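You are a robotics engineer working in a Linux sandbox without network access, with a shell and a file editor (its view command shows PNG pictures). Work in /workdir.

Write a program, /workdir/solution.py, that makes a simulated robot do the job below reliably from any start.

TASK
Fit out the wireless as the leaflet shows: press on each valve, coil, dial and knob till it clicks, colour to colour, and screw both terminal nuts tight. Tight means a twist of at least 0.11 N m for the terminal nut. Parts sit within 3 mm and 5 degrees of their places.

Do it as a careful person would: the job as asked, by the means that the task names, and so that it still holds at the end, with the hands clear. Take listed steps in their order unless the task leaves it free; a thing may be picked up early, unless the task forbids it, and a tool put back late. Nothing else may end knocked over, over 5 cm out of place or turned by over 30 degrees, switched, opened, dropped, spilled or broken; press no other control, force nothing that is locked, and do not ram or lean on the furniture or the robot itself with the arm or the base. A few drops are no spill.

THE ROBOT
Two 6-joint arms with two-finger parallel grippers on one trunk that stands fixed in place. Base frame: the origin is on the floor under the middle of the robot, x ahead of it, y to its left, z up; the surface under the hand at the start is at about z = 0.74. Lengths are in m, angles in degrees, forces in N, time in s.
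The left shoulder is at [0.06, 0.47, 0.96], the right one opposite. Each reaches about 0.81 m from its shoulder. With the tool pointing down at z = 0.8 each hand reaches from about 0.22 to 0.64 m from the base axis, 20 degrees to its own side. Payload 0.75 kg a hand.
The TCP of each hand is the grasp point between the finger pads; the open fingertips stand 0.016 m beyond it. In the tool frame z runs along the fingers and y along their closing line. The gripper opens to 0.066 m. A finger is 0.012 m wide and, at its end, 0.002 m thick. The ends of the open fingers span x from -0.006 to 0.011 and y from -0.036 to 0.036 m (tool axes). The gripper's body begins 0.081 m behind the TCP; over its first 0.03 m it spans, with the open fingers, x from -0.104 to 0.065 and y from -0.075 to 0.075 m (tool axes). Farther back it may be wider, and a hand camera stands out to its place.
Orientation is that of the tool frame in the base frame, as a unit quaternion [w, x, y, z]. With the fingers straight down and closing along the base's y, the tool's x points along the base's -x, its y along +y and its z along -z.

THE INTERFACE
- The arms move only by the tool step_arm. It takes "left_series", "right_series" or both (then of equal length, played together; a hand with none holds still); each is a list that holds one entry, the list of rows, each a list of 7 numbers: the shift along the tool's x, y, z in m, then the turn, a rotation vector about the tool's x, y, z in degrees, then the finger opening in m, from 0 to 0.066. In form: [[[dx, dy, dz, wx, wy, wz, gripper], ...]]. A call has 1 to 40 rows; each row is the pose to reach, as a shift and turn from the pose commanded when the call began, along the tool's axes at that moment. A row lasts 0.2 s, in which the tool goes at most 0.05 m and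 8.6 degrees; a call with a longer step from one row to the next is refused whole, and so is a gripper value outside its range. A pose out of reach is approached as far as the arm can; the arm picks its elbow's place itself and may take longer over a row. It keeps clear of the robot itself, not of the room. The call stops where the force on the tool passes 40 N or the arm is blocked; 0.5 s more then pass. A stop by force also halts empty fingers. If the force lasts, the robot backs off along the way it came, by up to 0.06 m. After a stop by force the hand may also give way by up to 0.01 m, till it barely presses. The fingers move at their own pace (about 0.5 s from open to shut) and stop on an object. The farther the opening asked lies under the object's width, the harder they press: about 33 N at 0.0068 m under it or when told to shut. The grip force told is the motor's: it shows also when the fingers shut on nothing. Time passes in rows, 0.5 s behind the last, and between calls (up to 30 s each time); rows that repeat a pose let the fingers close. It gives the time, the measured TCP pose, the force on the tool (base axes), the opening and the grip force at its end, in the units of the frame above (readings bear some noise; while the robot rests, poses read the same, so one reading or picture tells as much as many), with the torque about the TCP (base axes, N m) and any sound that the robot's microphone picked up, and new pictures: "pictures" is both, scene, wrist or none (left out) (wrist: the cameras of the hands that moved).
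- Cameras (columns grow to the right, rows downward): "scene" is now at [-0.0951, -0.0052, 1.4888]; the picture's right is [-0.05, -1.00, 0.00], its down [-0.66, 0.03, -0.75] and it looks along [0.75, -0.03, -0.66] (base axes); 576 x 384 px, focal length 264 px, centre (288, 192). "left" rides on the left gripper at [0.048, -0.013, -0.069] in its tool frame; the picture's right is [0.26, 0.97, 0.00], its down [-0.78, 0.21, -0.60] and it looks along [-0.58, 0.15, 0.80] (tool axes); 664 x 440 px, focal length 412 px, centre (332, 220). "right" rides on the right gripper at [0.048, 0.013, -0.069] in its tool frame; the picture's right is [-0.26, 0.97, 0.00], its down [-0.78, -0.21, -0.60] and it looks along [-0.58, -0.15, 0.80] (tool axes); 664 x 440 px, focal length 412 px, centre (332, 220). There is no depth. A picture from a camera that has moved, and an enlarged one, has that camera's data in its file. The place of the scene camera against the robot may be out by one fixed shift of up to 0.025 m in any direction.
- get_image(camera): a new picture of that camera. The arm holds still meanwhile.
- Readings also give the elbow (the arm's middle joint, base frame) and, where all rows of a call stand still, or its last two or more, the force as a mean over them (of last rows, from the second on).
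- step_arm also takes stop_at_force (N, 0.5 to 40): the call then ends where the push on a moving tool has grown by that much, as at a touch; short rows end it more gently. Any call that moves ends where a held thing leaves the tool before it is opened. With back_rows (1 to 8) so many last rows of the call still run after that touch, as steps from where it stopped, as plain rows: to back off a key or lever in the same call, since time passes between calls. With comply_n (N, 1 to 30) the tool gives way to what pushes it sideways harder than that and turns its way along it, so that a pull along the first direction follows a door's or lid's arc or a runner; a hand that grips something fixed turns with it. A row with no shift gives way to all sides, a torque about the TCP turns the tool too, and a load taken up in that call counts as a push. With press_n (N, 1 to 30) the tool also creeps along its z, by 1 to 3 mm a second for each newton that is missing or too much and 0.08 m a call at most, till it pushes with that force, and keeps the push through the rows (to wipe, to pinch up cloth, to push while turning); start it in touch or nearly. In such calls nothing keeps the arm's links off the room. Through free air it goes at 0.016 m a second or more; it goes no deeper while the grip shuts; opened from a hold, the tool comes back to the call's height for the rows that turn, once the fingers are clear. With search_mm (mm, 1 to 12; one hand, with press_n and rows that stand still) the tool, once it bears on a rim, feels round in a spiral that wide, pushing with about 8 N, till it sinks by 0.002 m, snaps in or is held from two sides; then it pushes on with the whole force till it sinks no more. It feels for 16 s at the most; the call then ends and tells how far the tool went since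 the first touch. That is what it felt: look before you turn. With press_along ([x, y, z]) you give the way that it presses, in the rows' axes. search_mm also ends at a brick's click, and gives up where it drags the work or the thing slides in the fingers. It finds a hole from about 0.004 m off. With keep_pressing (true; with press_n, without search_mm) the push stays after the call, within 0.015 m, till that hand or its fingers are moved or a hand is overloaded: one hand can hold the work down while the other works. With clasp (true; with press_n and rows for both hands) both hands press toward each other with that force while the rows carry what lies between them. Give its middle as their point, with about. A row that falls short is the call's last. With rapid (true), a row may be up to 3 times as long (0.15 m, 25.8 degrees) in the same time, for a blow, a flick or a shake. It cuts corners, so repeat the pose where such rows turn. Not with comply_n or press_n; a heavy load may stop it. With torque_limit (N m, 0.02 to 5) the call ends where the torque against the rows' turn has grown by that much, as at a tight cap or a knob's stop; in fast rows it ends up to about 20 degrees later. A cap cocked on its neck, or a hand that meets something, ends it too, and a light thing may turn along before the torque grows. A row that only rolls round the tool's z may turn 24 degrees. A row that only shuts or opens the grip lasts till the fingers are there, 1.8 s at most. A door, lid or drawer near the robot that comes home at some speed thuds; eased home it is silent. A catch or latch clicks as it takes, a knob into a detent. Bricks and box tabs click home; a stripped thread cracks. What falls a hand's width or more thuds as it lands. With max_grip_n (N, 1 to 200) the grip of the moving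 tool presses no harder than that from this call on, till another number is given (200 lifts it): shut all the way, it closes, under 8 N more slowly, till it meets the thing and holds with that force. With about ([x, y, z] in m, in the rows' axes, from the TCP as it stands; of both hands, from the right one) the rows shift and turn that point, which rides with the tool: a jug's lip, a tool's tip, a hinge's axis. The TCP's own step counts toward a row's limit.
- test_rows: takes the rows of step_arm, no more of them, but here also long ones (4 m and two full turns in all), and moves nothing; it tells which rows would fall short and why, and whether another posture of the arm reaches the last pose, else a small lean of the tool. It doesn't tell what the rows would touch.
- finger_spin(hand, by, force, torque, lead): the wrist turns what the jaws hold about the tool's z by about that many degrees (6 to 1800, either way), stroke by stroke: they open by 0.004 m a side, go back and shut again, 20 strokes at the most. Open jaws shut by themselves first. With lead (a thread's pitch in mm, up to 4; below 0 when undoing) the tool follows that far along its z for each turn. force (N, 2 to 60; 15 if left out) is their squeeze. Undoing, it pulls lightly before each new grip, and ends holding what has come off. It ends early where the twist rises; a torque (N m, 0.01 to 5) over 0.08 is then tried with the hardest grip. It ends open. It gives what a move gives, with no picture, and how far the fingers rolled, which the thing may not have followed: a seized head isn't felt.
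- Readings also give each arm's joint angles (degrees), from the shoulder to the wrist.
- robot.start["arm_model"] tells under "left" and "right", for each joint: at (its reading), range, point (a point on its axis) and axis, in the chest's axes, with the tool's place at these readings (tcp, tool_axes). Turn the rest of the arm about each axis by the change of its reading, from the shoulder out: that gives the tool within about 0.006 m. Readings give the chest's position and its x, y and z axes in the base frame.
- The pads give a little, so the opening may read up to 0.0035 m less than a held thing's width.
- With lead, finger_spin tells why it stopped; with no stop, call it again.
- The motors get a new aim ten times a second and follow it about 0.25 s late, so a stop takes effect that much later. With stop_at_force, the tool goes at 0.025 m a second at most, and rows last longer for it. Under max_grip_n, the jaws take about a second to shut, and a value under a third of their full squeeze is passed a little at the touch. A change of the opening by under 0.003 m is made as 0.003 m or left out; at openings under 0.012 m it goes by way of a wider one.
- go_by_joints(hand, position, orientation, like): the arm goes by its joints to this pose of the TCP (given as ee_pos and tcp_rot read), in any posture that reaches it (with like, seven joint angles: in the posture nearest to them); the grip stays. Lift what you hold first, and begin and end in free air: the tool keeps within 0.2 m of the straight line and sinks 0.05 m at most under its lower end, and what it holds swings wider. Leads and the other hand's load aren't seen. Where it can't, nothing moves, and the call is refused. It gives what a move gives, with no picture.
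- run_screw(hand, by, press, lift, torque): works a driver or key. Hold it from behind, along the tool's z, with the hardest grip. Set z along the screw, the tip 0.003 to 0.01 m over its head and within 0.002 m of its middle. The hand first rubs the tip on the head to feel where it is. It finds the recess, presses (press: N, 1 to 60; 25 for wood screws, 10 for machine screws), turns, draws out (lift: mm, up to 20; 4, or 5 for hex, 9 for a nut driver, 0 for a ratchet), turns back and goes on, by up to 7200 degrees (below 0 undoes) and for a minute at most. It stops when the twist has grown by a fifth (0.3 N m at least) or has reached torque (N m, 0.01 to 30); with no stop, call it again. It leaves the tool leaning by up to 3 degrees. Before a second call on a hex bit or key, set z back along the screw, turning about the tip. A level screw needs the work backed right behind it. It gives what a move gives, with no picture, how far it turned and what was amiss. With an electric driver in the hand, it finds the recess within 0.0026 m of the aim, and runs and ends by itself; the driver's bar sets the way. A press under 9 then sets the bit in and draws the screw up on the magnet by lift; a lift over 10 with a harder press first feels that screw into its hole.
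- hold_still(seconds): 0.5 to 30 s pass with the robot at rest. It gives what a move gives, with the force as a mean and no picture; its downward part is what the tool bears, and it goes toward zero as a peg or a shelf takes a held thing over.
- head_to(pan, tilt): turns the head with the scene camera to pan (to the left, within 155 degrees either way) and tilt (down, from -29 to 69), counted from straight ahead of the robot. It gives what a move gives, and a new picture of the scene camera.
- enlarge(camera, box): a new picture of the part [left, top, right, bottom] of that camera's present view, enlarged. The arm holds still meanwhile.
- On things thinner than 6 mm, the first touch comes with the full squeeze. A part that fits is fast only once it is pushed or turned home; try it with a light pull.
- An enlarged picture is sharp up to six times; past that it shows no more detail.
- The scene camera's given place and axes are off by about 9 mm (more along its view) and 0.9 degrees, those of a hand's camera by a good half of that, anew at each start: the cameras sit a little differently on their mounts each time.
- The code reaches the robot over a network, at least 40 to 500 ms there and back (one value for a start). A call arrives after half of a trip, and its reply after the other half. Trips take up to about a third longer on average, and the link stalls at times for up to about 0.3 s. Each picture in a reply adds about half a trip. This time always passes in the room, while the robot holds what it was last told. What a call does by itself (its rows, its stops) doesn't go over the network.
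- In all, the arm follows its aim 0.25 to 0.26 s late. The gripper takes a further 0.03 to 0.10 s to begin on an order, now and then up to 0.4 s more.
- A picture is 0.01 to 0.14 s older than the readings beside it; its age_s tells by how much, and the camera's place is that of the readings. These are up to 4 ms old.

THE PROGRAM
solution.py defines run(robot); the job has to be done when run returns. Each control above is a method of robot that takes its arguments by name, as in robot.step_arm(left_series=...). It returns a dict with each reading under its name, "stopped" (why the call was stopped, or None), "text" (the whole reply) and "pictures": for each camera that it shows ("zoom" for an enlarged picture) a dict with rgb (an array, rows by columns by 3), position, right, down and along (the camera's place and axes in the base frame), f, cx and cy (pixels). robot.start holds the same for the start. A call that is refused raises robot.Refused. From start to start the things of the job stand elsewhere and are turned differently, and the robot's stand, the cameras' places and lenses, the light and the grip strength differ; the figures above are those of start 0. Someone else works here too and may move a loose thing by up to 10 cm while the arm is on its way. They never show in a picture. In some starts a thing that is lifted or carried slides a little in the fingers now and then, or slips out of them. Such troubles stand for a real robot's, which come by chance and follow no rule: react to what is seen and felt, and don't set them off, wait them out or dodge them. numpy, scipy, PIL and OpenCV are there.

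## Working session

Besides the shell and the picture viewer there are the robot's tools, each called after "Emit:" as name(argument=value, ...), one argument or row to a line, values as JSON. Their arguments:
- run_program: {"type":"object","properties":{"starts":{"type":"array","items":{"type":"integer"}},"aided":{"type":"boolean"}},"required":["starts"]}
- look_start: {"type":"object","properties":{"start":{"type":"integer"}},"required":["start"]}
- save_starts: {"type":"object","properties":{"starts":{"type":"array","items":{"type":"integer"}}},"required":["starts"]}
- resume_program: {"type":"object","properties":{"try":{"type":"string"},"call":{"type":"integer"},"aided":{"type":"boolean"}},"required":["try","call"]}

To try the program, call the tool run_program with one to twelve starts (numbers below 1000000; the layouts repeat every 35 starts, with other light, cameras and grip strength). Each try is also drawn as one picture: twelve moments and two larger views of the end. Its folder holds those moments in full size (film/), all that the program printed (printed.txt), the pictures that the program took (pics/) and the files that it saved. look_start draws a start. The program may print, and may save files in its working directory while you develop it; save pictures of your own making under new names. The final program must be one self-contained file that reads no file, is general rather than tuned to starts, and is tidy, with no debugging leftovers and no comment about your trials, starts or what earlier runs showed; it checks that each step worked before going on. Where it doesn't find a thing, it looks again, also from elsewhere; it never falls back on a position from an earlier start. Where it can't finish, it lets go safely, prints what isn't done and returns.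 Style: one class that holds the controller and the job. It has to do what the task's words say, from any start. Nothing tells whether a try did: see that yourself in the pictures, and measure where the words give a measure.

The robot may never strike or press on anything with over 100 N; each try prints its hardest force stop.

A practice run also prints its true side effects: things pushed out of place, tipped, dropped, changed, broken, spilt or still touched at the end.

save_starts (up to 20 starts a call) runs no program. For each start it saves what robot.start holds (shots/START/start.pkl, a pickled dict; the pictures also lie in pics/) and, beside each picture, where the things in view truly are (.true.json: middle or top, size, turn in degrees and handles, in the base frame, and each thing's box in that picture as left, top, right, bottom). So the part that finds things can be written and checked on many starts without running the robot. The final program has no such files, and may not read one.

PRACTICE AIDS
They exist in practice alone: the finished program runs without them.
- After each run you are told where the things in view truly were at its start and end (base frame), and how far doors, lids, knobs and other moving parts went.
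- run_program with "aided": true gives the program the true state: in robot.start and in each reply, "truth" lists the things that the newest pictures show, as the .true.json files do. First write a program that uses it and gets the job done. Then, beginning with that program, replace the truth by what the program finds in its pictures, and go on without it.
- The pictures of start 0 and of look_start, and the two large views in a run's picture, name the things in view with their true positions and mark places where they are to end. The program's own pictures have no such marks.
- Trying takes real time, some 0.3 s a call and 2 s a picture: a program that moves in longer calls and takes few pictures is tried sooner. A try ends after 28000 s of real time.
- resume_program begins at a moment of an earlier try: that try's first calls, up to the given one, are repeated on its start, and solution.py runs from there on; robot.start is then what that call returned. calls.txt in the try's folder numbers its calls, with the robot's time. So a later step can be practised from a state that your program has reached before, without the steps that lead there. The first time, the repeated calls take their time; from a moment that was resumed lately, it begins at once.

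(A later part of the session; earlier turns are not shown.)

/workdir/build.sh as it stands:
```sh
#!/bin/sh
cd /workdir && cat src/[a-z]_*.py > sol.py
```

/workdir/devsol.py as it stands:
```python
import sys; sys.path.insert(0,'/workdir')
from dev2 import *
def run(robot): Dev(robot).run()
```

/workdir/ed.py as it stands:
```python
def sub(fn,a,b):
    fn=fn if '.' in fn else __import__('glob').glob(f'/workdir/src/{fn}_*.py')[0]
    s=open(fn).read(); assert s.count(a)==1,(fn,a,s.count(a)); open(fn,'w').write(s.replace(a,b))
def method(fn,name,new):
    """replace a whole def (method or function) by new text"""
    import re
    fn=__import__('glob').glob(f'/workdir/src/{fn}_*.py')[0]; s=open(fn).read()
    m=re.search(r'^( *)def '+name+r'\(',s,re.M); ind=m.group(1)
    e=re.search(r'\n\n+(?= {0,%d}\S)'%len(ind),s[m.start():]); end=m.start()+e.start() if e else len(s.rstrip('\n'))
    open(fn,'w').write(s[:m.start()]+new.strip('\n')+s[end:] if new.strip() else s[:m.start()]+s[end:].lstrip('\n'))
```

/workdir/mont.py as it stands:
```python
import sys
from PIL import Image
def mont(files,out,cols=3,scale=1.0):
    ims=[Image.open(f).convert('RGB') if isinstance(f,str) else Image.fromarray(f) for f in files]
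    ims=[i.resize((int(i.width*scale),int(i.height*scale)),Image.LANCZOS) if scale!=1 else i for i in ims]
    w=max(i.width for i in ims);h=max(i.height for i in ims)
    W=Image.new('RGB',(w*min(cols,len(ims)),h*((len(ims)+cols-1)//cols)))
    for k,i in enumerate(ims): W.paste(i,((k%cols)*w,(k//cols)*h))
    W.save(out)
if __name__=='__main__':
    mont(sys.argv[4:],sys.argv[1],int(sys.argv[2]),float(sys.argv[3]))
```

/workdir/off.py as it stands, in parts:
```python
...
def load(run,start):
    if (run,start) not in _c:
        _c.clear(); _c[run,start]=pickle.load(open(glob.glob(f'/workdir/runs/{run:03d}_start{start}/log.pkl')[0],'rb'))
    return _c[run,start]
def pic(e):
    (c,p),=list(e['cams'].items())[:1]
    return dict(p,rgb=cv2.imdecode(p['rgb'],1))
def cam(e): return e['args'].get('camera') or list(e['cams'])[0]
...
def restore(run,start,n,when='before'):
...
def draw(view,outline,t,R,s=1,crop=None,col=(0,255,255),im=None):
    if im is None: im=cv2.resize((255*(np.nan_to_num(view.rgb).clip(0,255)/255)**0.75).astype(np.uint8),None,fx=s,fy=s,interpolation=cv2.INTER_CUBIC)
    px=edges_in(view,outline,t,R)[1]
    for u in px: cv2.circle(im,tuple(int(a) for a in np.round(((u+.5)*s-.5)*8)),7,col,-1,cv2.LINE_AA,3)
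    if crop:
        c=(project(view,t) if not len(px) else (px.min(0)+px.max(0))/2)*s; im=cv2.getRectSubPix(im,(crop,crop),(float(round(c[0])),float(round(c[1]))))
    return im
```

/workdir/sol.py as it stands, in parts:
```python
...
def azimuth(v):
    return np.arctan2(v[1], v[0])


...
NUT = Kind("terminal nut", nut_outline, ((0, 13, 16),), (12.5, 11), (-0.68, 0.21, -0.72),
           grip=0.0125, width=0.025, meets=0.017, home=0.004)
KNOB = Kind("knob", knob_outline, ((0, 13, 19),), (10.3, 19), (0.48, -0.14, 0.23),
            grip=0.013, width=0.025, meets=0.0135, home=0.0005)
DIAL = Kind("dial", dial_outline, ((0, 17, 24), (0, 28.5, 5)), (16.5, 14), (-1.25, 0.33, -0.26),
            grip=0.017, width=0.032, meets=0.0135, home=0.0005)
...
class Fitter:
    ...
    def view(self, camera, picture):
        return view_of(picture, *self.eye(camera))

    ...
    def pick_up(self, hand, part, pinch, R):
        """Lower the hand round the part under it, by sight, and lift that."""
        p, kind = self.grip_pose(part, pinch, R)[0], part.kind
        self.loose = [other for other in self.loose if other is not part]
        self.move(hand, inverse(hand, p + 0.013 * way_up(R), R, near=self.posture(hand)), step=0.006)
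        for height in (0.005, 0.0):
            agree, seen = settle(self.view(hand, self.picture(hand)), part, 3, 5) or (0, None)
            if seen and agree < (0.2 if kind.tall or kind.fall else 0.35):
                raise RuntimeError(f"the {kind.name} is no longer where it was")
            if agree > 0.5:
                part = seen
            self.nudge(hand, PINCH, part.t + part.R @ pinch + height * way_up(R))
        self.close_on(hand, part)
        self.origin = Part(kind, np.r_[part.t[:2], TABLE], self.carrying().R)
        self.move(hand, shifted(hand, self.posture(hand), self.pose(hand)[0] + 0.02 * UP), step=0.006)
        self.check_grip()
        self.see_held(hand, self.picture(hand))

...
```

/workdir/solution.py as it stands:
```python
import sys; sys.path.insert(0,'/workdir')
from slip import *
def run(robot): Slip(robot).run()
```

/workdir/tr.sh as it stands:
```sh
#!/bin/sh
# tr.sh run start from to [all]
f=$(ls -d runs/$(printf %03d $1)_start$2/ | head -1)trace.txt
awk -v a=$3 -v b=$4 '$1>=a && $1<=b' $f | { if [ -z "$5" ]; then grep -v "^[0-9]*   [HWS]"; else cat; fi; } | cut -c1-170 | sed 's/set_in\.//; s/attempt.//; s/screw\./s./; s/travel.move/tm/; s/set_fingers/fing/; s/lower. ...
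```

Emit:
run_program(
  starts=[14,15,16,17,18,19,20,21],
  aided=true,
)

```text
start 14: the program ran to its end; ended at 311 s after 152 calls; force stops 0; side effects: none; picture: runs/050_start14/film.png
truly, at the start (base frame, m): valve wireless middle [0.592, -0.044, 0.776], turned -81.0 degrees; red valve middle [0.589, -0.336, 0.784], turned -88.0 degrees; yellow valve middle [0.687, -0.311, 0.784], turned -74.0 degrees; green valve middle [0.61, -0.278, 0.784], turned -87.0 degrees; blue valve middle [0.64, -0.397, 0.784], turned -74.0 degrees; orange coil middle [0.689, 0.226, 0.777], turned -62.0 degrees; purple coil middle [0.645, 0.364, 0.77], turned -122.0 degrees; large brown dial middle [0.562, 0.221, 0.752], turned -69.0 degrees; large brown dial middle [0.551, 0.318, 0.752], turned -110.0 degrees; small cream knob middle [0.552, -0.274, 0.749], turned -107.0 degrees; small cream knob middle [0.579, -0.39, 0.749], turned -57.0 degrees; small cream knob middle [0.476, -0.347, 0.749], turned -109.0 degrees; small cream knob middle [0.486, 0.242, 0.749], turned -96.0 degrees; terminal nut middle [0.349, 0.211, 0.748], turned -54.0 degrees; terminal nut middle [0.505, 0.394, 0.748], turned -84.0 degrees
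truly, at the end (base frame, m): valve wireless middle [0.592, -0.044, 0.776], turned -81.0 degrees; red valve middle [0.589, -0.336, 0.784], turned -88.0 degrees; yellow valve middle [0.687, -0.311, 0.784], turned -74.0 degrees; green valve middle [0.61, -0.278, 0.784], turned -87.0 degrees; blue valve middle [0.64, -0.397, 0.784], turned -74.0 degrees; orange coil middle [0.689, 0.226, 0.777], turned -62.0 degrees; purple coil middle [0.4, 0.287, 0.77], turned -30.0 degrees; large brown dial middle [0.562, 0.221, 0.752], turned -69.0 degrees; large brown dial middle [0.551, 0.318, 0.752], turned -110.0 degrees; small cream knob middle [0.552, -0.274, 0.749], turned -107.0 degrees; small cream knob middle [0.579, -0.39, 0.749], turned -57.0 degrees; small cream knob middle [0.476, -0.347, 0.749], turned -109.0 degrees; small cream knob middle [0.486, 0.242, 0.749], turned -96.0 degrees; terminal nut middle [0.349, 0.211, 0.748], turned -54.0 degrees; terminal nut middle [0.604, 0.404, 0.748], turned -80.0 degrees
48 heard thud
48   slip at [633.7 236.  844.4] 6
52   truth [('purple coil', [459.0, 397.0, 750.0], 90, 121.0)]
93 TURN OVER purple coil [456.  407.9 736.6] tip 90
119   upright
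120   truth [('purple coil', [400.0, 287.0, 770.0], 0, -30.0)]
125 fail the orange coil is no longer where it was
128   truth []
151   upright
152   truth []

start 15: the program ran to its end; ended at 289 s after 165 calls; force stops 0; side effects: none; picture: runs/050_start15/film.png
truly, at the start (base frame, m): valve wireless middle [0.59, -0.023, 0.776], turned -74.0 degrees; red valve middle [0.553, -0.36, 0.784], turned -118.0 degrees; yellow valve middle [0.71, -0.287, 0.784], turned -111.0 degrees; green valve middle [0.581, -0.267, 0.784], turned -108.0 degrees; blue valve middle [0.762, -0.367, 0.784], turned -75.0 degrees; orange coil middle [0.657, 0.253, 0.777], turned -91.0 degrees; purple coil middle [0.662, 0.354, 0.77], turned -83.0 degrees; large brown dial middle [0.56, 0.233, 0.752], turned -81.0 degrees; large brown dial middle [0.54, 0.345, 0.752], turned -97.0 degrees; small cream knob middle [0.371, -0.223, 0.749], turned -79.0 degrees; small cream knob middle [0.427, -0.29, 0.749], turned -106.0 degrees; small cream knob middle [0.486, -0.415, 0.749], turned -74.0 degrees; small cream knob middle [0.402, 0.214, 0.749], turned -86.0 degrees; terminal nut middle [0.331, 0.235, 0.748], turned -102.0 degrees; terminal nut middle [0.481, 0.268, 0.748], turned -70.0 degrees
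truly, at the end (base frame, m): valve wireless middle [0.59, -0.023, 0.776], turned -74.0 degrees; red valve middle [0.553, -0.36, 0.784], turned -118.0 degrees; yellow valve middle [0.71, -0.287, 0.784], turned -111.0 degrees; green valve middle [0.581, -0.267, 0.784], turned -108.0 degrees; blue valve middle [0.762, -0.367, 0.784], turned -75.0 degrees; orange coil middle [0.674, 0.269, 0.777], turned -151.0 degrees; purple coil middle [0.382, -0.003, 0.77], turned -149.0 degrees; large brown dial middle [0.527, 0.231, 0.752], turned -92.0 degrees; large brown dial middle [0.54, 0.345, 0.752], turned -97.0 degrees; small cream knob middle [0.371, -0.223, 0.749], turned -79.0 degrees; small cream knob middle [0.427, -0.29, 0.749], turned -106.0 degrees; small cream knob middle [0.486, -0.415, 0.749], turned -74.0 degrees; small cream knob middle [0.402, 0.214, 0.749], turned -86.0 degrees; terminal nut middle [0.331, 0.235, 0.748], turned -102.0 degrees; terminal nut middle [0.481, 0.268, 0.748], turned -70.0 degrees
42   slip at [628.  228.4 847. ] 8
46   truth [('purple coil', [605.0, 250.0, 761.0], 84, -84.0)]
94 TURN OVER purple coil [613.8 256.1 737.4] tip 84
118 TURN OVER purple coil [407.9 289.2 739.3] tip 84
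143   upright
144   truth [('purple coil', [382.0, -3.0, 770.0], 0, -149.0)]
151 fail the orange coil is no longer where it was
154   truth []
164   upright
165   truth [('orange coil', [674.0, 269.0, 777.0], 0, -151.0)]

start 16: the program ran to its end; ended at 468 s after 241 calls; force stops 0; side effects: none; picture: runs/050_start16/film.png
truly, at the start (base frame, m): valve wireless middle [0.564, -0.006, 0.776], turned -84.0 degrees; red valve middle [0.576, -0.348, 0.784], turned -67.0 degrees; yellow valve middle [0.642, -0.265, 0.784], turned -83.0 degrees; green valve middle [0.572, -0.262, 0.784], turned -107.0 degrees; blue valve middle [0.682, -0.417, 0.784], turned -76.0 degrees; orange coil middle [0.69, 0.241, 0.777], turned -70.0 degrees; purple coil middle [0.645, 0.304, 0.77], turned -105.0 degrees; large brown dial middle [0.559, 0.251, 0.752], turned -96.0 degrees; large brown dial middle [0.569, 0.336, 0.752], turned -92.0 degrees; small cream knob middle [0.479, -0.267, 0.749], turned -70.0 degrees; small cream knob middle [0.348, -0.304, 0.749], turned -128.0 degrees; small cream knob middle [0.468, -0.335, 0.749], turned -65.0 degrees; small cream knob middle [0.476, 0.214, 0.749], turned -89.0 degrees; terminal nut middle [0.4, 0.245, 0.748], turned -110.0 degrees; terminal nut middle [0.45, 0.276, 0.748], turned -113.0 degrees
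truly, at the end (base frame, m): valve wireless middle [0.564, -0.006, 0.776], turned -84.0 degrees; red valve middle [0.576, -0.348, 0.784], turned -67.0 degrees; yellow valve middle [0.642, -0.265, 0.784], turned -83.0 degrees; green valve middle [0.572, -0.262, 0.784], turned -107.0 degrees; blue valve middle [0.682, -0.417, 0.784], turned -76.0 degrees; orange coil middle [0.503, 0.31, 0.777], turned -30.0 degrees; purple coil middle [0.384, -0.003, 0.77], turned -59.0 degrees; large brown dial middle [0.573, 0.229, 0.752], turned -80.0 degrees; large brown dial middle [0.569, 0.336, 0.752], turned -92.0 degrees; small cream knob middle [0.479, -0.267, 0.749], turned -70.0 degrees; small cream knob middle [0.348, -0.304, 0.749], turned -128.0 degrees; small cream knob middle [0.468, -0.335, 0.749], turned -65.0 degrees; small cream knob middle [0.476, 0.214, 0.749], turned -89.0 degrees; terminal nut middle [0.4, 0.245, 0.748], turned -110.0 degrees; terminal nut middle [0.45, 0.276, 0.748], turned -113.0 degrees
48   slip at [615.9 115.  845.2] 9
52   truth [('purple coil', [703.0, 279.0, 750.0], 90, 12.0)]
86 TURN OVER purple coil [699.6 277.1 738.6] tip 90
86 MAKE ROOM purple coil [699.6 277.1 738.6]
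105   moved orange coil [651.2 509.9 740. ]
105 TURN OVER purple coil [698.8 277.7 736.9] tip 90
131   upright
132   truth [('purple coil', [384.0, -3.0, 770.0], 0, -59.0)]
144   slip at [615.3 227.8 819.4] 8
148   truth [('orange coil', [533.0, 242.0, 753.0], 91, -5.0)]
189 TURN OVER orange coil [532.7 247.8 740.9] tip 90
215 TURN OVER orange coil [346.7 286.8 736.2] tip 90
240   upright
241   truth [('orange coil', [503.0, 310.0, 777.0], 0, -30.0)]

start 17: the program ran to its end; ended at 514 s after 249 calls; force stops 0; side effects: none; picture: runs/050_start17/film.png
truly, at the start (base frame, m): valve wireless middle [0.547, -0.018, 0.776], turned -83.0 degrees; red valve middle [0.563, -0.398, 0.784], turned -99.0 degrees; yellow valve middle [0.686, -0.266, 0.784], turned -78.0 degrees; green valve middle [0.547, -0.29, 0.784], turned -113.0 degrees; blue valve middle [0.743, -0.337, 0.784], turned -77.0 degrees; orange coil middle [0.696, 0.227, 0.777], turned -127.0 degrees; purple coil middle [0.631, 0.293, 0.77], turned -76.0 degrees; large brown dial middle [0.604, 0.222, 0.752], turned -102.0 degrees; large brown dial middle [0.554, 0.342, 0.752], turned -60.0 degrees; small cream knob middle [0.604, -0.318, 0.749], turned -114.0 degrees; small cream knob middle [0.372, -0.254, 0.749], turned -122.0 degrees; small cream knob middle [0.357, -0.387, 0.749], turned -51.0 degrees; small cream knob middle [0.334, 0.095, 0.749], turned -99.0 degrees; terminal nut middle [0.43, 0.283, 0.748], turned -56.0 degrees; terminal nut middle [0.345, 0.215, 0.748], turned -76.0 degrees
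truly, at the end (base frame, m): valve wireless middle [0.547, -0.018, 0.776], turned -83.0 degrees; red valve middle [0.563, -0.398, 0.784], turned -99.0 degrees; yellow valve middle [0.686, -0.266, 0.784], turned -78.0 degrees; green valve middle [0.547, -0.29, 0.784], turned -113.0 degrees; blue valve middle [0.743, -0.337, 0.784], turned -77.0 degrees; orange coil middle [0.357, -0.007, 0.777], turned -59.0 degrees; purple coil middle [0.76, 0.229, 0.75], turned 89.0 degrees; large brown dial middle [0.604, 0.222, 0.752], turned -102.0 degrees; large brown dial middle [0.554, 0.342, 0.752], turned -60.0 degrees; small cream knob middle [0.604, -0.318, 0.749], turned -114.0 degrees; small cream knob middle [0.372, -0.254, 0.749], turned -122.0 degrees; small cream knob middle [0.357, -0.387, 0.749], turned -51.0 degrees; small cream knob middle [0.334, 0.095, 0.749], turned -99.0 degrees; terminal nut middle [0.43, 0.283, 0.748], turned -56.0 degrees; terminal nut middle [0.345, 0.215, 0.748], turned -76.0 degrees
48   slip at [612.9 204.6 831.8] 3
52   truth [('purple coil', [760.0, 229.0, 750.0], 90, 89.0)]
86 TURN OVER purple coil [755.9 241.5 739. ] tip 90
86 MAKE ROOM purple coil [755.9 241.5 739. ]
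105   moved orange coil [551.8 511.  740. ]
105 TURN OVER purple coil [755.9 241.5 739. ] tip 90
105 MAKE ROOM purple coil [755.9 241.5 739. ]
105 MISHAP the purple coil cannot be got at
139 TURN OVER purple coil [756.7 241.2 738.3] tip 90
139 MAKE ROOM purple coil [756.7 241.2 738.3]
139 MISHAP the purple coil cannot be got at
140   truth [('purple coil', [760.0, 229.0, 750.0], 90, 89.0)]
140 GIVE UP
152   slip at [565.1 307.9 811.6] 5
156   truth [('orange coil', [529.0, 261.0, 750.0], 90, -57.0)]
197 TURN OVER orange coil [518.5 271.7 737. ] tip 90
223 TURN OVER orange coil [445.7 390.4 736.5] tip 90
248   upright
249   truth [('orange coil', [357.0, -7.0, 777.0], 0, -59.0)]

start 18: the program ran to its end; ended at 414 s after 202 calls; force stops 0; side effects: none; picture: runs/050_start18/film.png
truly, at the start (base frame, m): valve wireless middle [0.585, -0.009, 0.776], turned -84.0 degrees; red valve middle [0.545, -0.396, 0.784], turned -66.0 degrees; yellow valve middle [0.681, -0.311, 0.784], turned -108.0 degrees; green valve middle [0.563, -0.32, 0.784], turned -52.0 degrees; blue valve middle [0.624, -0.425, 0.784], turned -77.0 degrees; orange coil middle [0.644, 0.248, 0.777], turned -64.0 degrees; purple coil middle [0.65, 0.316, 0.77], turned -126.0 degrees; large brown dial middle [0.551, 0.23, 0.752], turned -98.0 degrees; large brown dial middle [0.516, 0.33, 0.752], turned -106.0 degrees; small cream knob middle [0.574, -0.252, 0.749], turned -119.0 degrees; small cream knob middle [0.465, -0.248, 0.749], turned -93.0 degrees; small cream knob middle [0.456, -0.346, 0.749], turned -67.0 degrees; small cream knob middle [0.427, 0.199, 0.749], turned -112.0 degrees; terminal nut middle [0.334, 0.145, 0.748], turned -123.0 degrees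; terminal nut middle [0.434, 0.36, 0.748], turned -121.0 degrees
truly, at the end (base frame, m): valve wireless middle [0.585, -0.009, 0.776], turned -84.0 degrees; red valve middle [0.545, -0.396, 0.784], turned -66.0 degrees; yellow valve middle [0.681, -0.311, 0.784], turned -108.0 degrees; green valve middle [0.563, -0.32, 0.784], turned -52.0 degrees; blue valve middle [0.624, -0.425, 0.784], turned -77.0 degrees; orange coil middle [0.339, 0.231, 0.777], turned 32.0 degrees; purple coil middle [0.702, 0.379, 0.758], turned -120.0 degrees; large brown dial middle [0.551, 0.23, 0.752], turned -98.0 degrees; large brown dial middle [0.516, 0.33, 0.752], turned -106.0 degrees; small cream knob middle [0.574, -0.252, 0.749], turned -119.0 degrees; small cream knob middle [0.465, -0.248, 0.749], turned -93.0 degrees; small cream knob middle [0.456, -0.346, 0.749], turned -67.0 degrees; small cream knob middle [0.427, 0.199, 0.749], turned -112.0 degrees; terminal nut middle [0.334, 0.145, 0.748], turned -123.0 degrees; terminal nut middle [0.434, 0.36, 0.748], turned -121.0 degrees
42   slip at [648.2 264.6 848. ] 3
46   truth [('purple coil', [702.0, 379.0, 758.0], 87, -120.0)]
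73 missing ['purple coil']
73 MISHAP not found
100 missing ['purple coil']
100 MISHAP not found
101   truth [('purple coil', [702.0, 379.0, 758.0], 87, -120.0)]
101 GIVE UP
113   slip at [636.2 177.4 829.6] 3
117   truth [('orange coil', [679.0, 272.0, 767.0], 75, -63.0)]
151 missing ['purple coil']
151 TURN OVER orange coil [689.9 266.6 736. ] tip 75
175 TURN OVER orange coil [444.3 278.  737. ] tip 75
201   upright
202   truth [('orange coil', [339.0, 231.0, 777.0], 0, 32.0)]

start 19: the program ran to its end; ended at 544 s after 267 calls; force stops 0; side effects: none; picture: runs/050_start19/film.png
truly, at the start (base frame, m): valve wireless middle [0.57, -0.036, 0.776], turned -74.0 degrees; red valve middle [0.569, -0.346, 0.784], turned -117.0 degrees; yellow valve middle [0.657, -0.306, 0.784], turned -96.0 degrees; green valve middle [0.574, -0.28, 0.784], turned -89.0 degrees; blue valve middle [0.765, -0.339, 0.784], turned -103.0 degrees; orange coil middle [0.661, 0.242, 0.777], turned -72.0 degrees; purple coil middle [0.725, 0.33, 0.77], turned -95.0 degrees; large brown dial middle [0.559, 0.223, 0.752], turned -68.0 degrees; large brown dial middle [0.598, 0.341, 0.752], turned -92.0 degrees; small cream knob middle [0.433, -0.299, 0.749], turned -73.0 degrees; small cream knob middle [0.489, -0.278, 0.749], turned -76.0 degrees; small cream knob middle [0.629, -0.432, 0.749], turned -101.0 degrees; small cream knob middle [0.468, 0.214, 0.749], turned -84.0 degrees; terminal nut middle [0.369, 0.177, 0.748], turned -123.0 degrees; terminal nut middle [0.459, 0.334, 0.748], turned -76.0 degrees
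truly, at the end (base frame, m): valve wireless middle [0.57, -0.036, 0.776], turned -74.0 degrees; red valve middle [0.569, -0.346, 0.784], turned -117.0 degrees; yellow valve middle [0.657, -0.306, 0.784], turned -96.0 degrees; green valve middle [0.574, -0.28, 0.784], turned -89.0 degrees; blue valve middle [0.765, -0.339, 0.784], turned -103.0 degrees; orange coil middle [0.385, -0.002, 0.777], turned 119.0 degrees; purple coil middle [0.506, 0.417, 0.77], turned -121.0 degrees; large brown dial middle [0.536, 0.225, 0.752], turned -72.0 degrees; large brown dial middle [0.598, 0.341, 0.752], turned -92.0 degrees; small cream knob middle [0.433, -0.299, 0.749], turned -73.0 degrees; small cream knob middle [0.489, -0.278, 0.749], turned -76.0 degrees; small cream knob middle [0.629, -0.432, 0.749], turned -101.0 degrees; small cream knob middle [0.468, 0.214, 0.749], turned -84.0 degrees; terminal nut middle [0.369, 0.177, 0.748], turned -123.0 degrees; terminal nut middle [0.459, 0.334, 0.748], turned -76.0 degrees
48 heard thud
48   slip at [672.6 250.1 844.4] 5
52   truth [('purple coil', [618.0, 194.0, 750.0], 90, 160.0)]
93 TURN OVER purple coil [623.5 191.8 738.2] tip 90
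93 MAKE ROOM purple coil [623.5 191.8 738.2]
112   moved orange coil [651.3 508.2 740. ]
112 TURN OVER purple coil [622.1 193.5 737.6] tip 90
136 TURN OVER purple coil [400.6 262.2 737.2] tip 90
164   upright
165   truth [('purple coil', [506.0, 417.0, 770.0], 0, -121.0)]
177   slip at [594.  272.1 821. ] 8
181   truth [('orange coil', [703.0, 196.0, 750.0], 90, 6.0)]
215 TURN OVER orange coil [709.9 197.5 737.5] tip 90
241 TURN OVER orange coil [346.7 262.8 736.4] tip 90
266   upright
267   truth [('orange coil', [385.0, -2.0, 777.0], 0, 119.0)]

start 20: the program ran to its end; ended at 458 s after 235 calls; force stops 0; side effects: none; picture: runs/050_start20/film.png
truly, at the start (base frame, m): valve wireless middle [0.575, -0.033, 0.776], turned -94.0 degrees; red valve middle [0.574, -0.361, 0.784], turned -81.0 degrees; yellow valve middle [0.654, -0.271, 0.784], turned -93.0 degrees; green valve middle [0.573, -0.285, 0.784], turned -108.0 degrees; blue valve middle [0.701, -0.397, 0.784], turned -109.0 degrees; orange coil middle [0.635, 0.243, 0.777], turned -70.0 degrees; purple coil middle [0.74, 0.277, 0.77], turned -104.0 degrees; large brown dial middle [0.525, 0.211, 0.752], turned -99.0 degrees; large brown dial middle [0.586, 0.329, 0.752], turned -68.0 degrees; small cream knob middle [0.424, -0.3, 0.749], turned -94.0 degrees; small cream knob middle [0.5, -0.315, 0.749], turned -66.0 degrees; small cream knob middle [0.424, -0.392, 0.749], turned -76.0 degrees; small cream knob middle [0.38, 0.128, 0.749], turned -58.0 degrees; terminal nut middle [0.4, 0.251, 0.748], turned -118.0 degrees; terminal nut middle [0.47, 0.332, 0.748], turned -118.0 degrees
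truly, at the end (base frame, m): valve wireless middle [0.575, -0.033, 0.776], turned -94.0 degrees; red valve middle [0.574, -0.361, 0.784], turned -81.0 degrees; yellow valve middle [0.654, -0.271, 0.784], turned -93.0 degrees; green valve middle [0.573, -0.285, 0.784], turned -108.0 degrees; blue valve middle [0.701, -0.397, 0.784], turned -109.0 degrees; orange coil middle [0.469, 0.253, 0.777], turned -119.0 degrees; purple coil middle [0.723, 0.312, 0.75], turned 90.0 degrees; large brown dial middle [0.525, 0.211, 0.752], turned -99.0 degrees; large brown dial middle [0.445, 0.513, 0.752], turned -48.0 degrees; small cream knob middle [0.424, -0.3, 0.749], turned -94.0 degrees; small cream knob middle [0.5, -0.315, 0.749], turned -66.0 degrees; small cream knob middle [0.424, -0.392, 0.749], turned -76.0 degrees; small cream knob middle [0.38, 0.128, 0.749], turned -58.0 degrees; terminal nut middle [0.4, 0.251, 0.748], turned -118.0 degrees; terminal nut middle [0.47, 0.332, 0.748], turned -118.0 degrees
42   slip at [710.4 196.3 829.9] 3
46   truth [('purple coil', [723.0, 312.0, 750.0], 90, 90.0)]
80 TURN OVER purple coil [730.4 313.2 737.9] tip 90
80 MAKE ROOM purple coil [730.4 313.2 737.9]
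99   moved orange coil [651.9 511.5 740. ]
99 TURN OVER purple coil [729.5 316.4 737.2] tip 90
99 MAKE ROOM purple coil [729.5 316.4 737.2]
118   moved dial [452.  509.7 740. ]
118 TURN OVER purple coil [731.1 315.4 738.5] tip 90
118 MAKE ROOM purple coil [731.1 315.4 738.5]
118 MISHAP the purple coil cannot be got at
152 TURN OVER purple coil [730.2 313.4 737.9] tip 90
152 MAKE ROOM purple coil [730.2 313.4 737.9]
152 MISHAP the purple coil cannot be got at
153   truth [('purple coil', [723.0, 312.0, 750.0], 90, 90.0)]
153 GIVE UP
165   slip at [644.4 277.2 814.8] 7
169   truth [('orange coil', [447.0, 381.0, 767.0], 75, -107.0)]
210 TURN OVER orange coil [462.6 375.4 739.6] tip 75
234   upright
235   truth [('orange coil', [469.0, 253.0, 777.0], 0, -119.0)]

start 21: the program ran to its end; ended at 351 s after 190 calls; force stops 0; side effects: none; picture: runs/050_start21/film.png
truly, at the start (base frame, m): valve wireless middle [0.574, -0.043, 0.776], turned -79.0 degrees; red valve middle [0.565, -0.364, 0.784], turned -98.0 degrees; yellow valve middle [0.665, -0.312, 0.784], turned -58.0 degrees; green valve middle [0.602, -0.304, 0.784], turned -84.0 degrees; blue valve middle [0.676, -0.388, 0.784], turned -110.0 degrees; orange coil middle [0.654, 0.238, 0.777], turned -77.0 degrees; purple coil middle [0.665, 0.301, 0.77], turned -68.0 degrees; large brown dial middle [0.558, 0.23, 0.752], turned -88.0 degrees; large brown dial middle [0.591, 0.373, 0.752], turned -120.0 degrees; small cream knob middle [0.402, -0.156, 0.749], turned -63.0 degrees; small cream knob middle [0.456, -0.283, 0.749], turned -89.0 degrees; small cream knob middle [0.551, -0.449, 0.749], turned -61.0 degrees; small cream knob middle [0.352, 0.196, 0.749], turned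 -98.0 degrees; terminal nut middle [0.425, 0.287, 0.748], turned -125.0 degrees; terminal nut middle [0.407, 0.34, 0.748], turned -126.0 degrees
truly, at the end (base frame, m): valve wireless middle [0.574, -0.043, 0.776], turned -79.0 degrees; red valve middle [0.565, -0.364, 0.784], turned -98.0 degrees; yellow valve middle [0.665, -0.312, 0.784], turned -58.0 degrees; green valve middle [0.602, -0.304, 0.784], turned -84.0 degrees; blue valve middle [0.676, -0.388, 0.784], turned -110.0 degrees; orange coil middle [0.86, 0.294, 0.767], turned -77.0 degrees; purple coil middle [0.879, 0.19, 0.75], turned -173.0 degrees; large brown dial middle [0.558, 0.23, 0.752], turned -88.0 degrees; large brown dial middle [0.591, 0.373, 0.752], turned -120.0 degrees; small cream knob middle [0.402, -0.156, 0.749], turned -63.0 degrees; small cream knob middle [0.456, -0.283, 0.749], turned -89.0 degrees; small cream knob middle [0.551, -0.449, 0.749], turned -61.0 degrees; small cream knob middle [0.352, 0.196, 0.749], turned -98.0 degrees; terminal nut middle [0.425, 0.287, 0.748], turned -125.0 degrees; terminal nut middle [0.407, 0.34, 0.748], turned -126.0 degrees
48 heard thud
48   slip at [616.4  67.8 842.3] 16
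52   truth [('purple coil', [879.0, 190.0, 750.0], 90, -173.0)]
79 missing ['purple coil']
79 MISHAP not found
106 missing ['purple coil']
106 MISHAP not found
107   truth [('purple coil', [879.0, 190.0, 750.0], 90, -173.0)]
107 GIVE UP
119   slip at [632.  153.9 831.3] 3
123   truth [('orange coil', [860.0, 294.0, 767.0], 75, -77.0)]
155 missing ['purple coil']
155 TURN OVER orange coil [860.5 281.5 739.4] tip 75
155 MAKE ROOM orange coil [860.5 281.5 739.4]
155 MISHAP the orange coil cannot be got at
189 missing ['purple coil']
189 TURN OVER orange coil [860.9 282.1 739.2] tip 75
189 MAKE ROOM orange coil [860.9 282.1 739.2]
189 MISHAP the orange coil cannot be got at
190   truth [('orange coil', [860.0, 294.0, 767.0], 75, -77.0)]
190 GIVE UP
```

```bash
cd /workdir; ./tr.sh 50 14 120 126 all; ./tr.sh 50 15 144 152 all; ./tr.sh 49 125 478 486 all; cat > m3.py <<'EOF'
from off import *
import sys
ims=[]
for run,st,n in ((50,14,125),(50,15,151),(49,125,485)):
    L=load(run,st); E=[e for e in L[n-8:n] if e['cams']][-3:]; row=[]
    k=max(i for i in range(n) if 'reach_for' in L[i]['by']); part=[p for p in restore(run,st,k+1).loose if 'orange' in p.kind.name][0]
    for e in E:
        f=restore(run,st,e['n']); v=f.view(cam(e),pic(e)); row.append(cv2.resize(draw(v,part.kind.outline,part.t,part.R),(498,330)))
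        print(st,e['n'],e['by'][-3],[(t['centre'],t['yaw']) for t in e.get('truth') or [] if 'orange' in t['name']],part.t*1000,np.degrees(azimuth(part.R[:,0])))
    ims.append(np.hstack(([row[0]*0]*3+row)[-3:]))
cv2.imwrite('v/a.png',np.vstack(ims)[...,::-1])
EOF
python3 m3.py
```

```text
120 truth [('purple coil', [400.0, 287.0, 770.0], 0, -30.0)]
120 PLAN 9 orange coil left lean 48 cost 12 [697.9 229. 735.1] [632.4 116.4 796. ]
121 l fetch.take.inspect.tm 12 F [-15.8 9.9 -1.6] Tz -0.02 w 0.0656 
123 l fetch.take.reach_for.tm 9 F [-4.9 2.9 3.4] Tz 0.31 w 0.0346 
124 l fetch.take.pick_up.move 5 F [2.9 -1.8 4. ] Tz 0.27 w 0.0346 
125 S3 orange coil 0.34 [-2.4 0.3 3.9]
125 fail the orange coil is no longer where it was
126 l withdraw.move 13 F [-12.9 9.8 -1. ] Tz -0.22 w 0.0346 
144 truth [('purple coil', [382.0, -3.0, 770.0], 0, -149.0)]
144 PLAN 9 orange coil left lean 45 cost 5 [675. 276.8 738.5] [611.1 142.9 796. ]
145 l fetch.take.inspect.tm 11 F [-15.3 1.5 -0.3] Tz 0.03 w 0.066 
147 l fetch.take.reach_for.tm 8 F [-0.6 0.9 4.1] Tz -0.18 w 0.035 
148 l fetch.take.pick_up.move 6 F [1.9 0.5 3.1] Tz -0.28 w 0.035 
149 S3 orange coil 0.37 [-1.6 -3.2 0.3]
150 l fetch.take.pick_up.nudge 3 F [-18.5 1.1 2.9] Tz 0.23 w 0.035 
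151 S3 orange coil 0.34 [-1.7 -2. -0.5]
151 fail the orange coil is no longer where it was
152 l withdraw.move 13 F [-12.6 0.2 -3.3] Tz 0.18 w 0.035 
478 l park_both.park.tm 16 F [8.6 -1.7 1.1] Tz -0.01 w 0.0411 
478 PLAN 9 orange coil left lean 48 cost 6 [637.9 242. 739.3] [650.4 105.9 796. ]
479 l finish.fetch.take.inspect.tm 12 F [-13.9 9.2 0.3] Tz -0.03 w 0.066 
481 l finish.fetch.take.reach_for.tm 8 F [0.2 -0.3 2.1] Tz 0.16 w 0.035 
482 l finish.fetch.take.pick_up.move 7 F [0.7 -0.6 2.8] Tz 0.26 w 0.035 
483 S3 orange coil 0.47 [-3. -4.6 0.3]
484 l finish.fetch.take.pick_up.nudge 4 F [-2.1 1.7 5.2] Tz 0.31 w 0.035 
485 S3 orange coil 0.34 [0.4 -2.2 0.8]
485 MISHAP RuntimeError the orange coil is no longer where it was
485 PREPARE again
486 l prepare.withdraw.move 13 F [2. -0.9 -6.9] Tz -0.24 w 0.035 Traceback (most recent call last):
  File "/workdir/m3.py", line 9, in <module>
    print(st,e['n'],e['by'][-3],[(t['centre'],t['yaw']) for t in e.get('truth') or [] if 'orange' in t['name']],part.t*1000,np.degrees(azimuth(part.R[:,0])))
                    ~~~~~~~^^^^
IndexError: list index out of range
```

View /workdir/v/a.png

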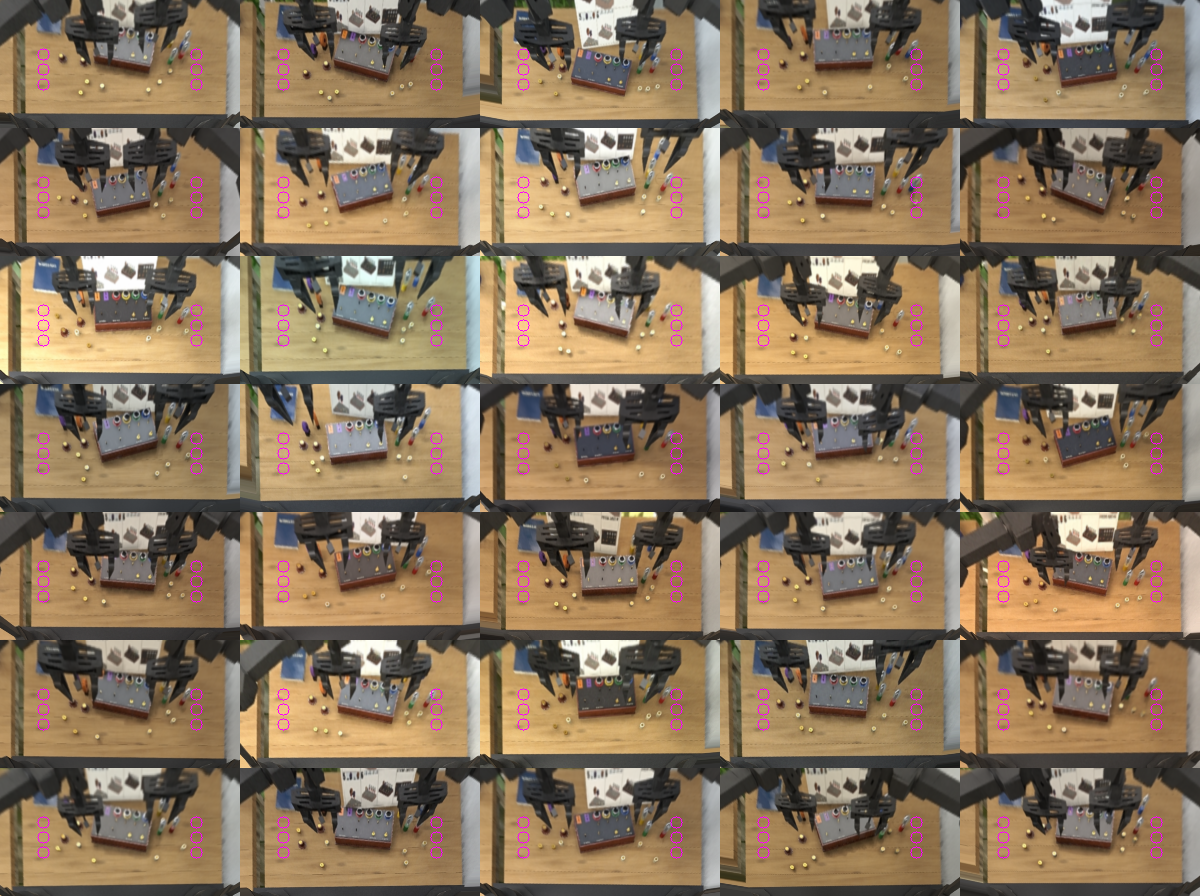

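```bash
cd /workdir; sed -i "s/e\['by'\]\[-3\]/e['by'][-2:]/" m3.py; python3 m3.py; grep -h "S3 .* coil" runs/04[09]_*/trace.txt | awk '{print $3,$5}' | sort | awk '{a[$1]=a[$1]" "$2} END{for(k in a) print k,a[k]}'; grep -h "S3 " runs/04[09]_*/trace.txt | grep -v coil | awk '{for(i=3;i<=NF;i++) if($i ~ /^0\.[0-9][0-9]$/){ if($i<0.5) print $(i-1),$i; break}}' | sort | awk '{a[$1]=a[$1]" "$2} END{for(k in a) print k,a[k]}'
```

```text
14 120 [] [([0.689, 0.226, 0.777], -62.0)] [692.4 233.8 735.2] -59.04668181533513
14 122 ['inspect', 'picture'] [([0.689, 0.226, 0.777], -62.0)] [692.4 233.8 735.2] -59.04668181533513
14 125 ['pick_up', 'picture'] [([0.689, 0.226, 0.777], -62.0)] [692.4 233.8 735.2] -59.04668181533513
15 146 ['inspect', 'picture'] [([0.674, 0.269, 0.777], -151.0)] [674.2 275.  737.2] -152.95056271424446
15 149 ['pick_up', 'picture'] [([0.674, 0.269, 0.777], -151.0)] [674.2 275.  737.2] -152.95056271424446
15 151 ['pick_up', 'picture'] [([0.674, 0.269, 0.777], -151.0)] [674.2 275.  737.2] -152.95056271424446
125 480 ['inspect', 'picture'] [([0.635, 0.243, 0.777], -70.0)] [638.3 239.9 739.6] -73.22698073893766
125 483 ['pick_up', 'picture'] [([0.635, 0.243, 0.777], -70.0)] [638.3 239.9 739.6] -73.22698073893766
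125 485 ['pick_up', 'picture'] [([0.635, 0.243, 0.777], -70.0)] [638.3 239.9 739.6] -73.22698073893766
orange  0.25 0.27 0.27 0.27 0.27 0.28 0.29 0.30 0.30 0.31 0.31 0.32 0.32 0.33 0.34 0.34 0.36 0.36 0.36 0.38 0.39 0.40 0.41 0.41 0.42 0.42 0.44 0.47 0.47 0.48 0.48 0.48 0.48 0.49 0.49 0.50 0.50 0.51 0.51 0.52 0.53 0.53 0.53 0.54 0.54 0.54 0.56 0.56 0.57 0.57 0.58 0.58 0.59 0.59 0.59 0.59 0.59 0.61 0.63 0.63 0.63 0.63 0.63 0.64 0.70 0.74 0.81 NONE NONE NONE NONE NONE
purple  0.47 0.48 0.49 0.50 0.50 0.50 0.50 0.51 0.51 0.52 0.52 0.52 0.52 0.53 0.54 0.54 0.54 0.55 0.55 0.55 0.56 0.56 0.57 0.57 0.57 0.57 0.58 0.58 0.58 0.59 0.60 0.60 0.60 0.61 0.61 0.62 0.63 0.65 0.67 0.68 0.72 0.73 0.76 NONE NONE NONE
nut  0.03 0.04 0.12 0.13
knob  0.02 0.05 0.18 0.31 0.35 0.41 0.47 0.47 0.48 0.49
valve  0.26 0.36
```

View /workdir/v/a.png

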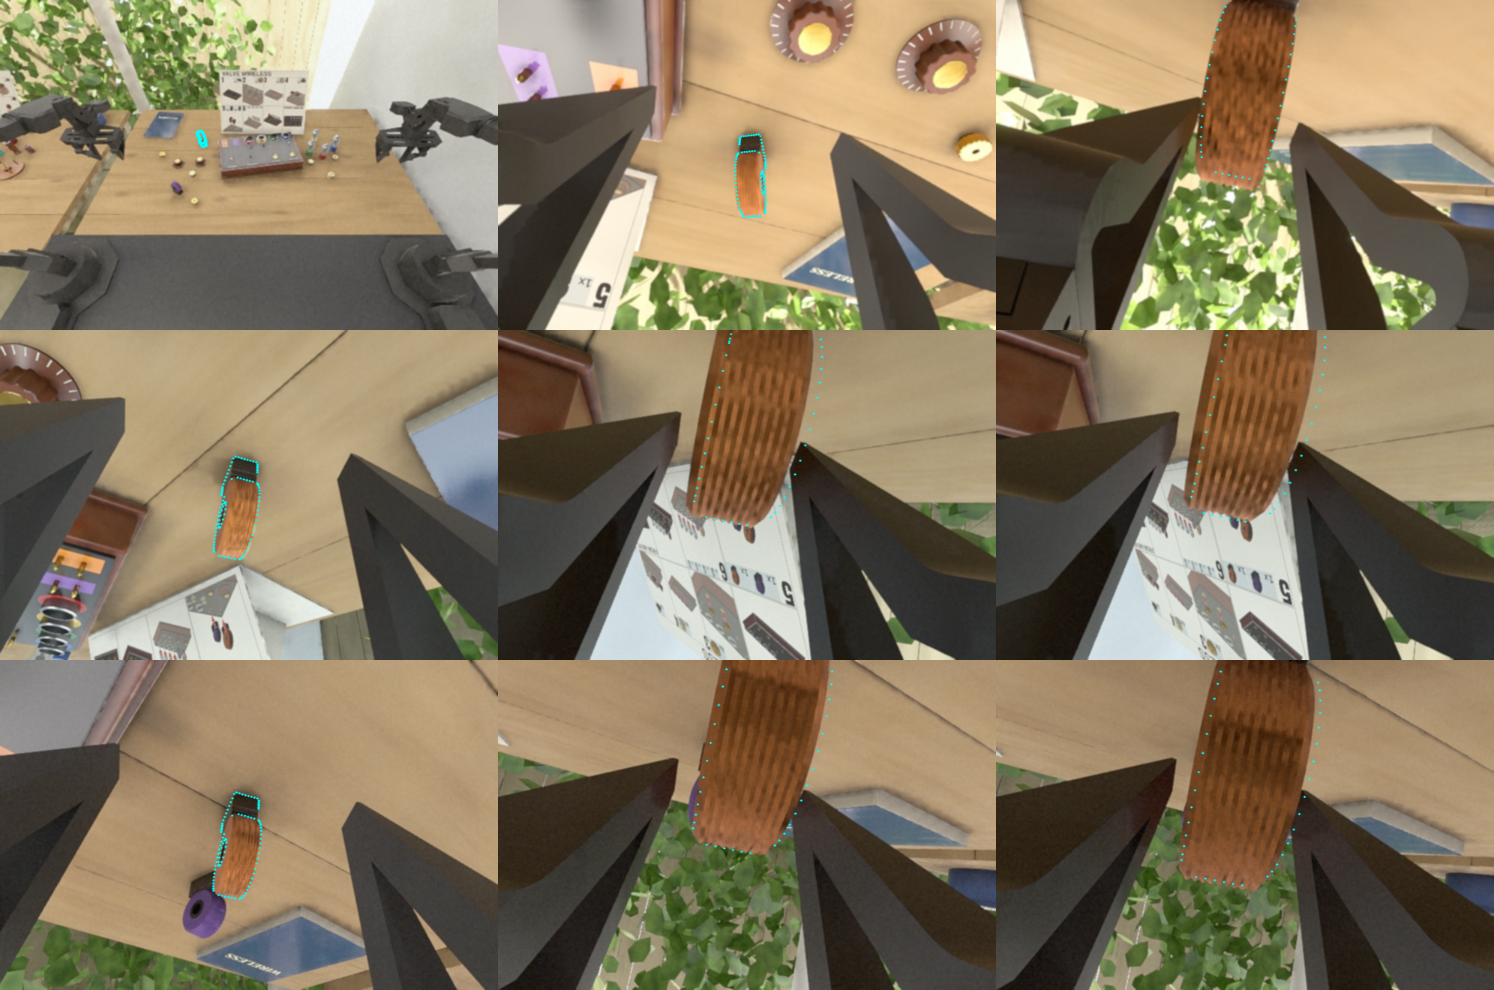

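```bash
cd /workdir; python3 - <<'EOF'
from ed import *
sub('h','(0.2 if kind.tall or kind.fall else 0.35)','(0.35 if kind in (NUT, KNOB, DIAL) else 0.2)')
EOF
./build.sh; cp devsol.py solution.py; cp -r src src_051
```

```text
(no output)
```

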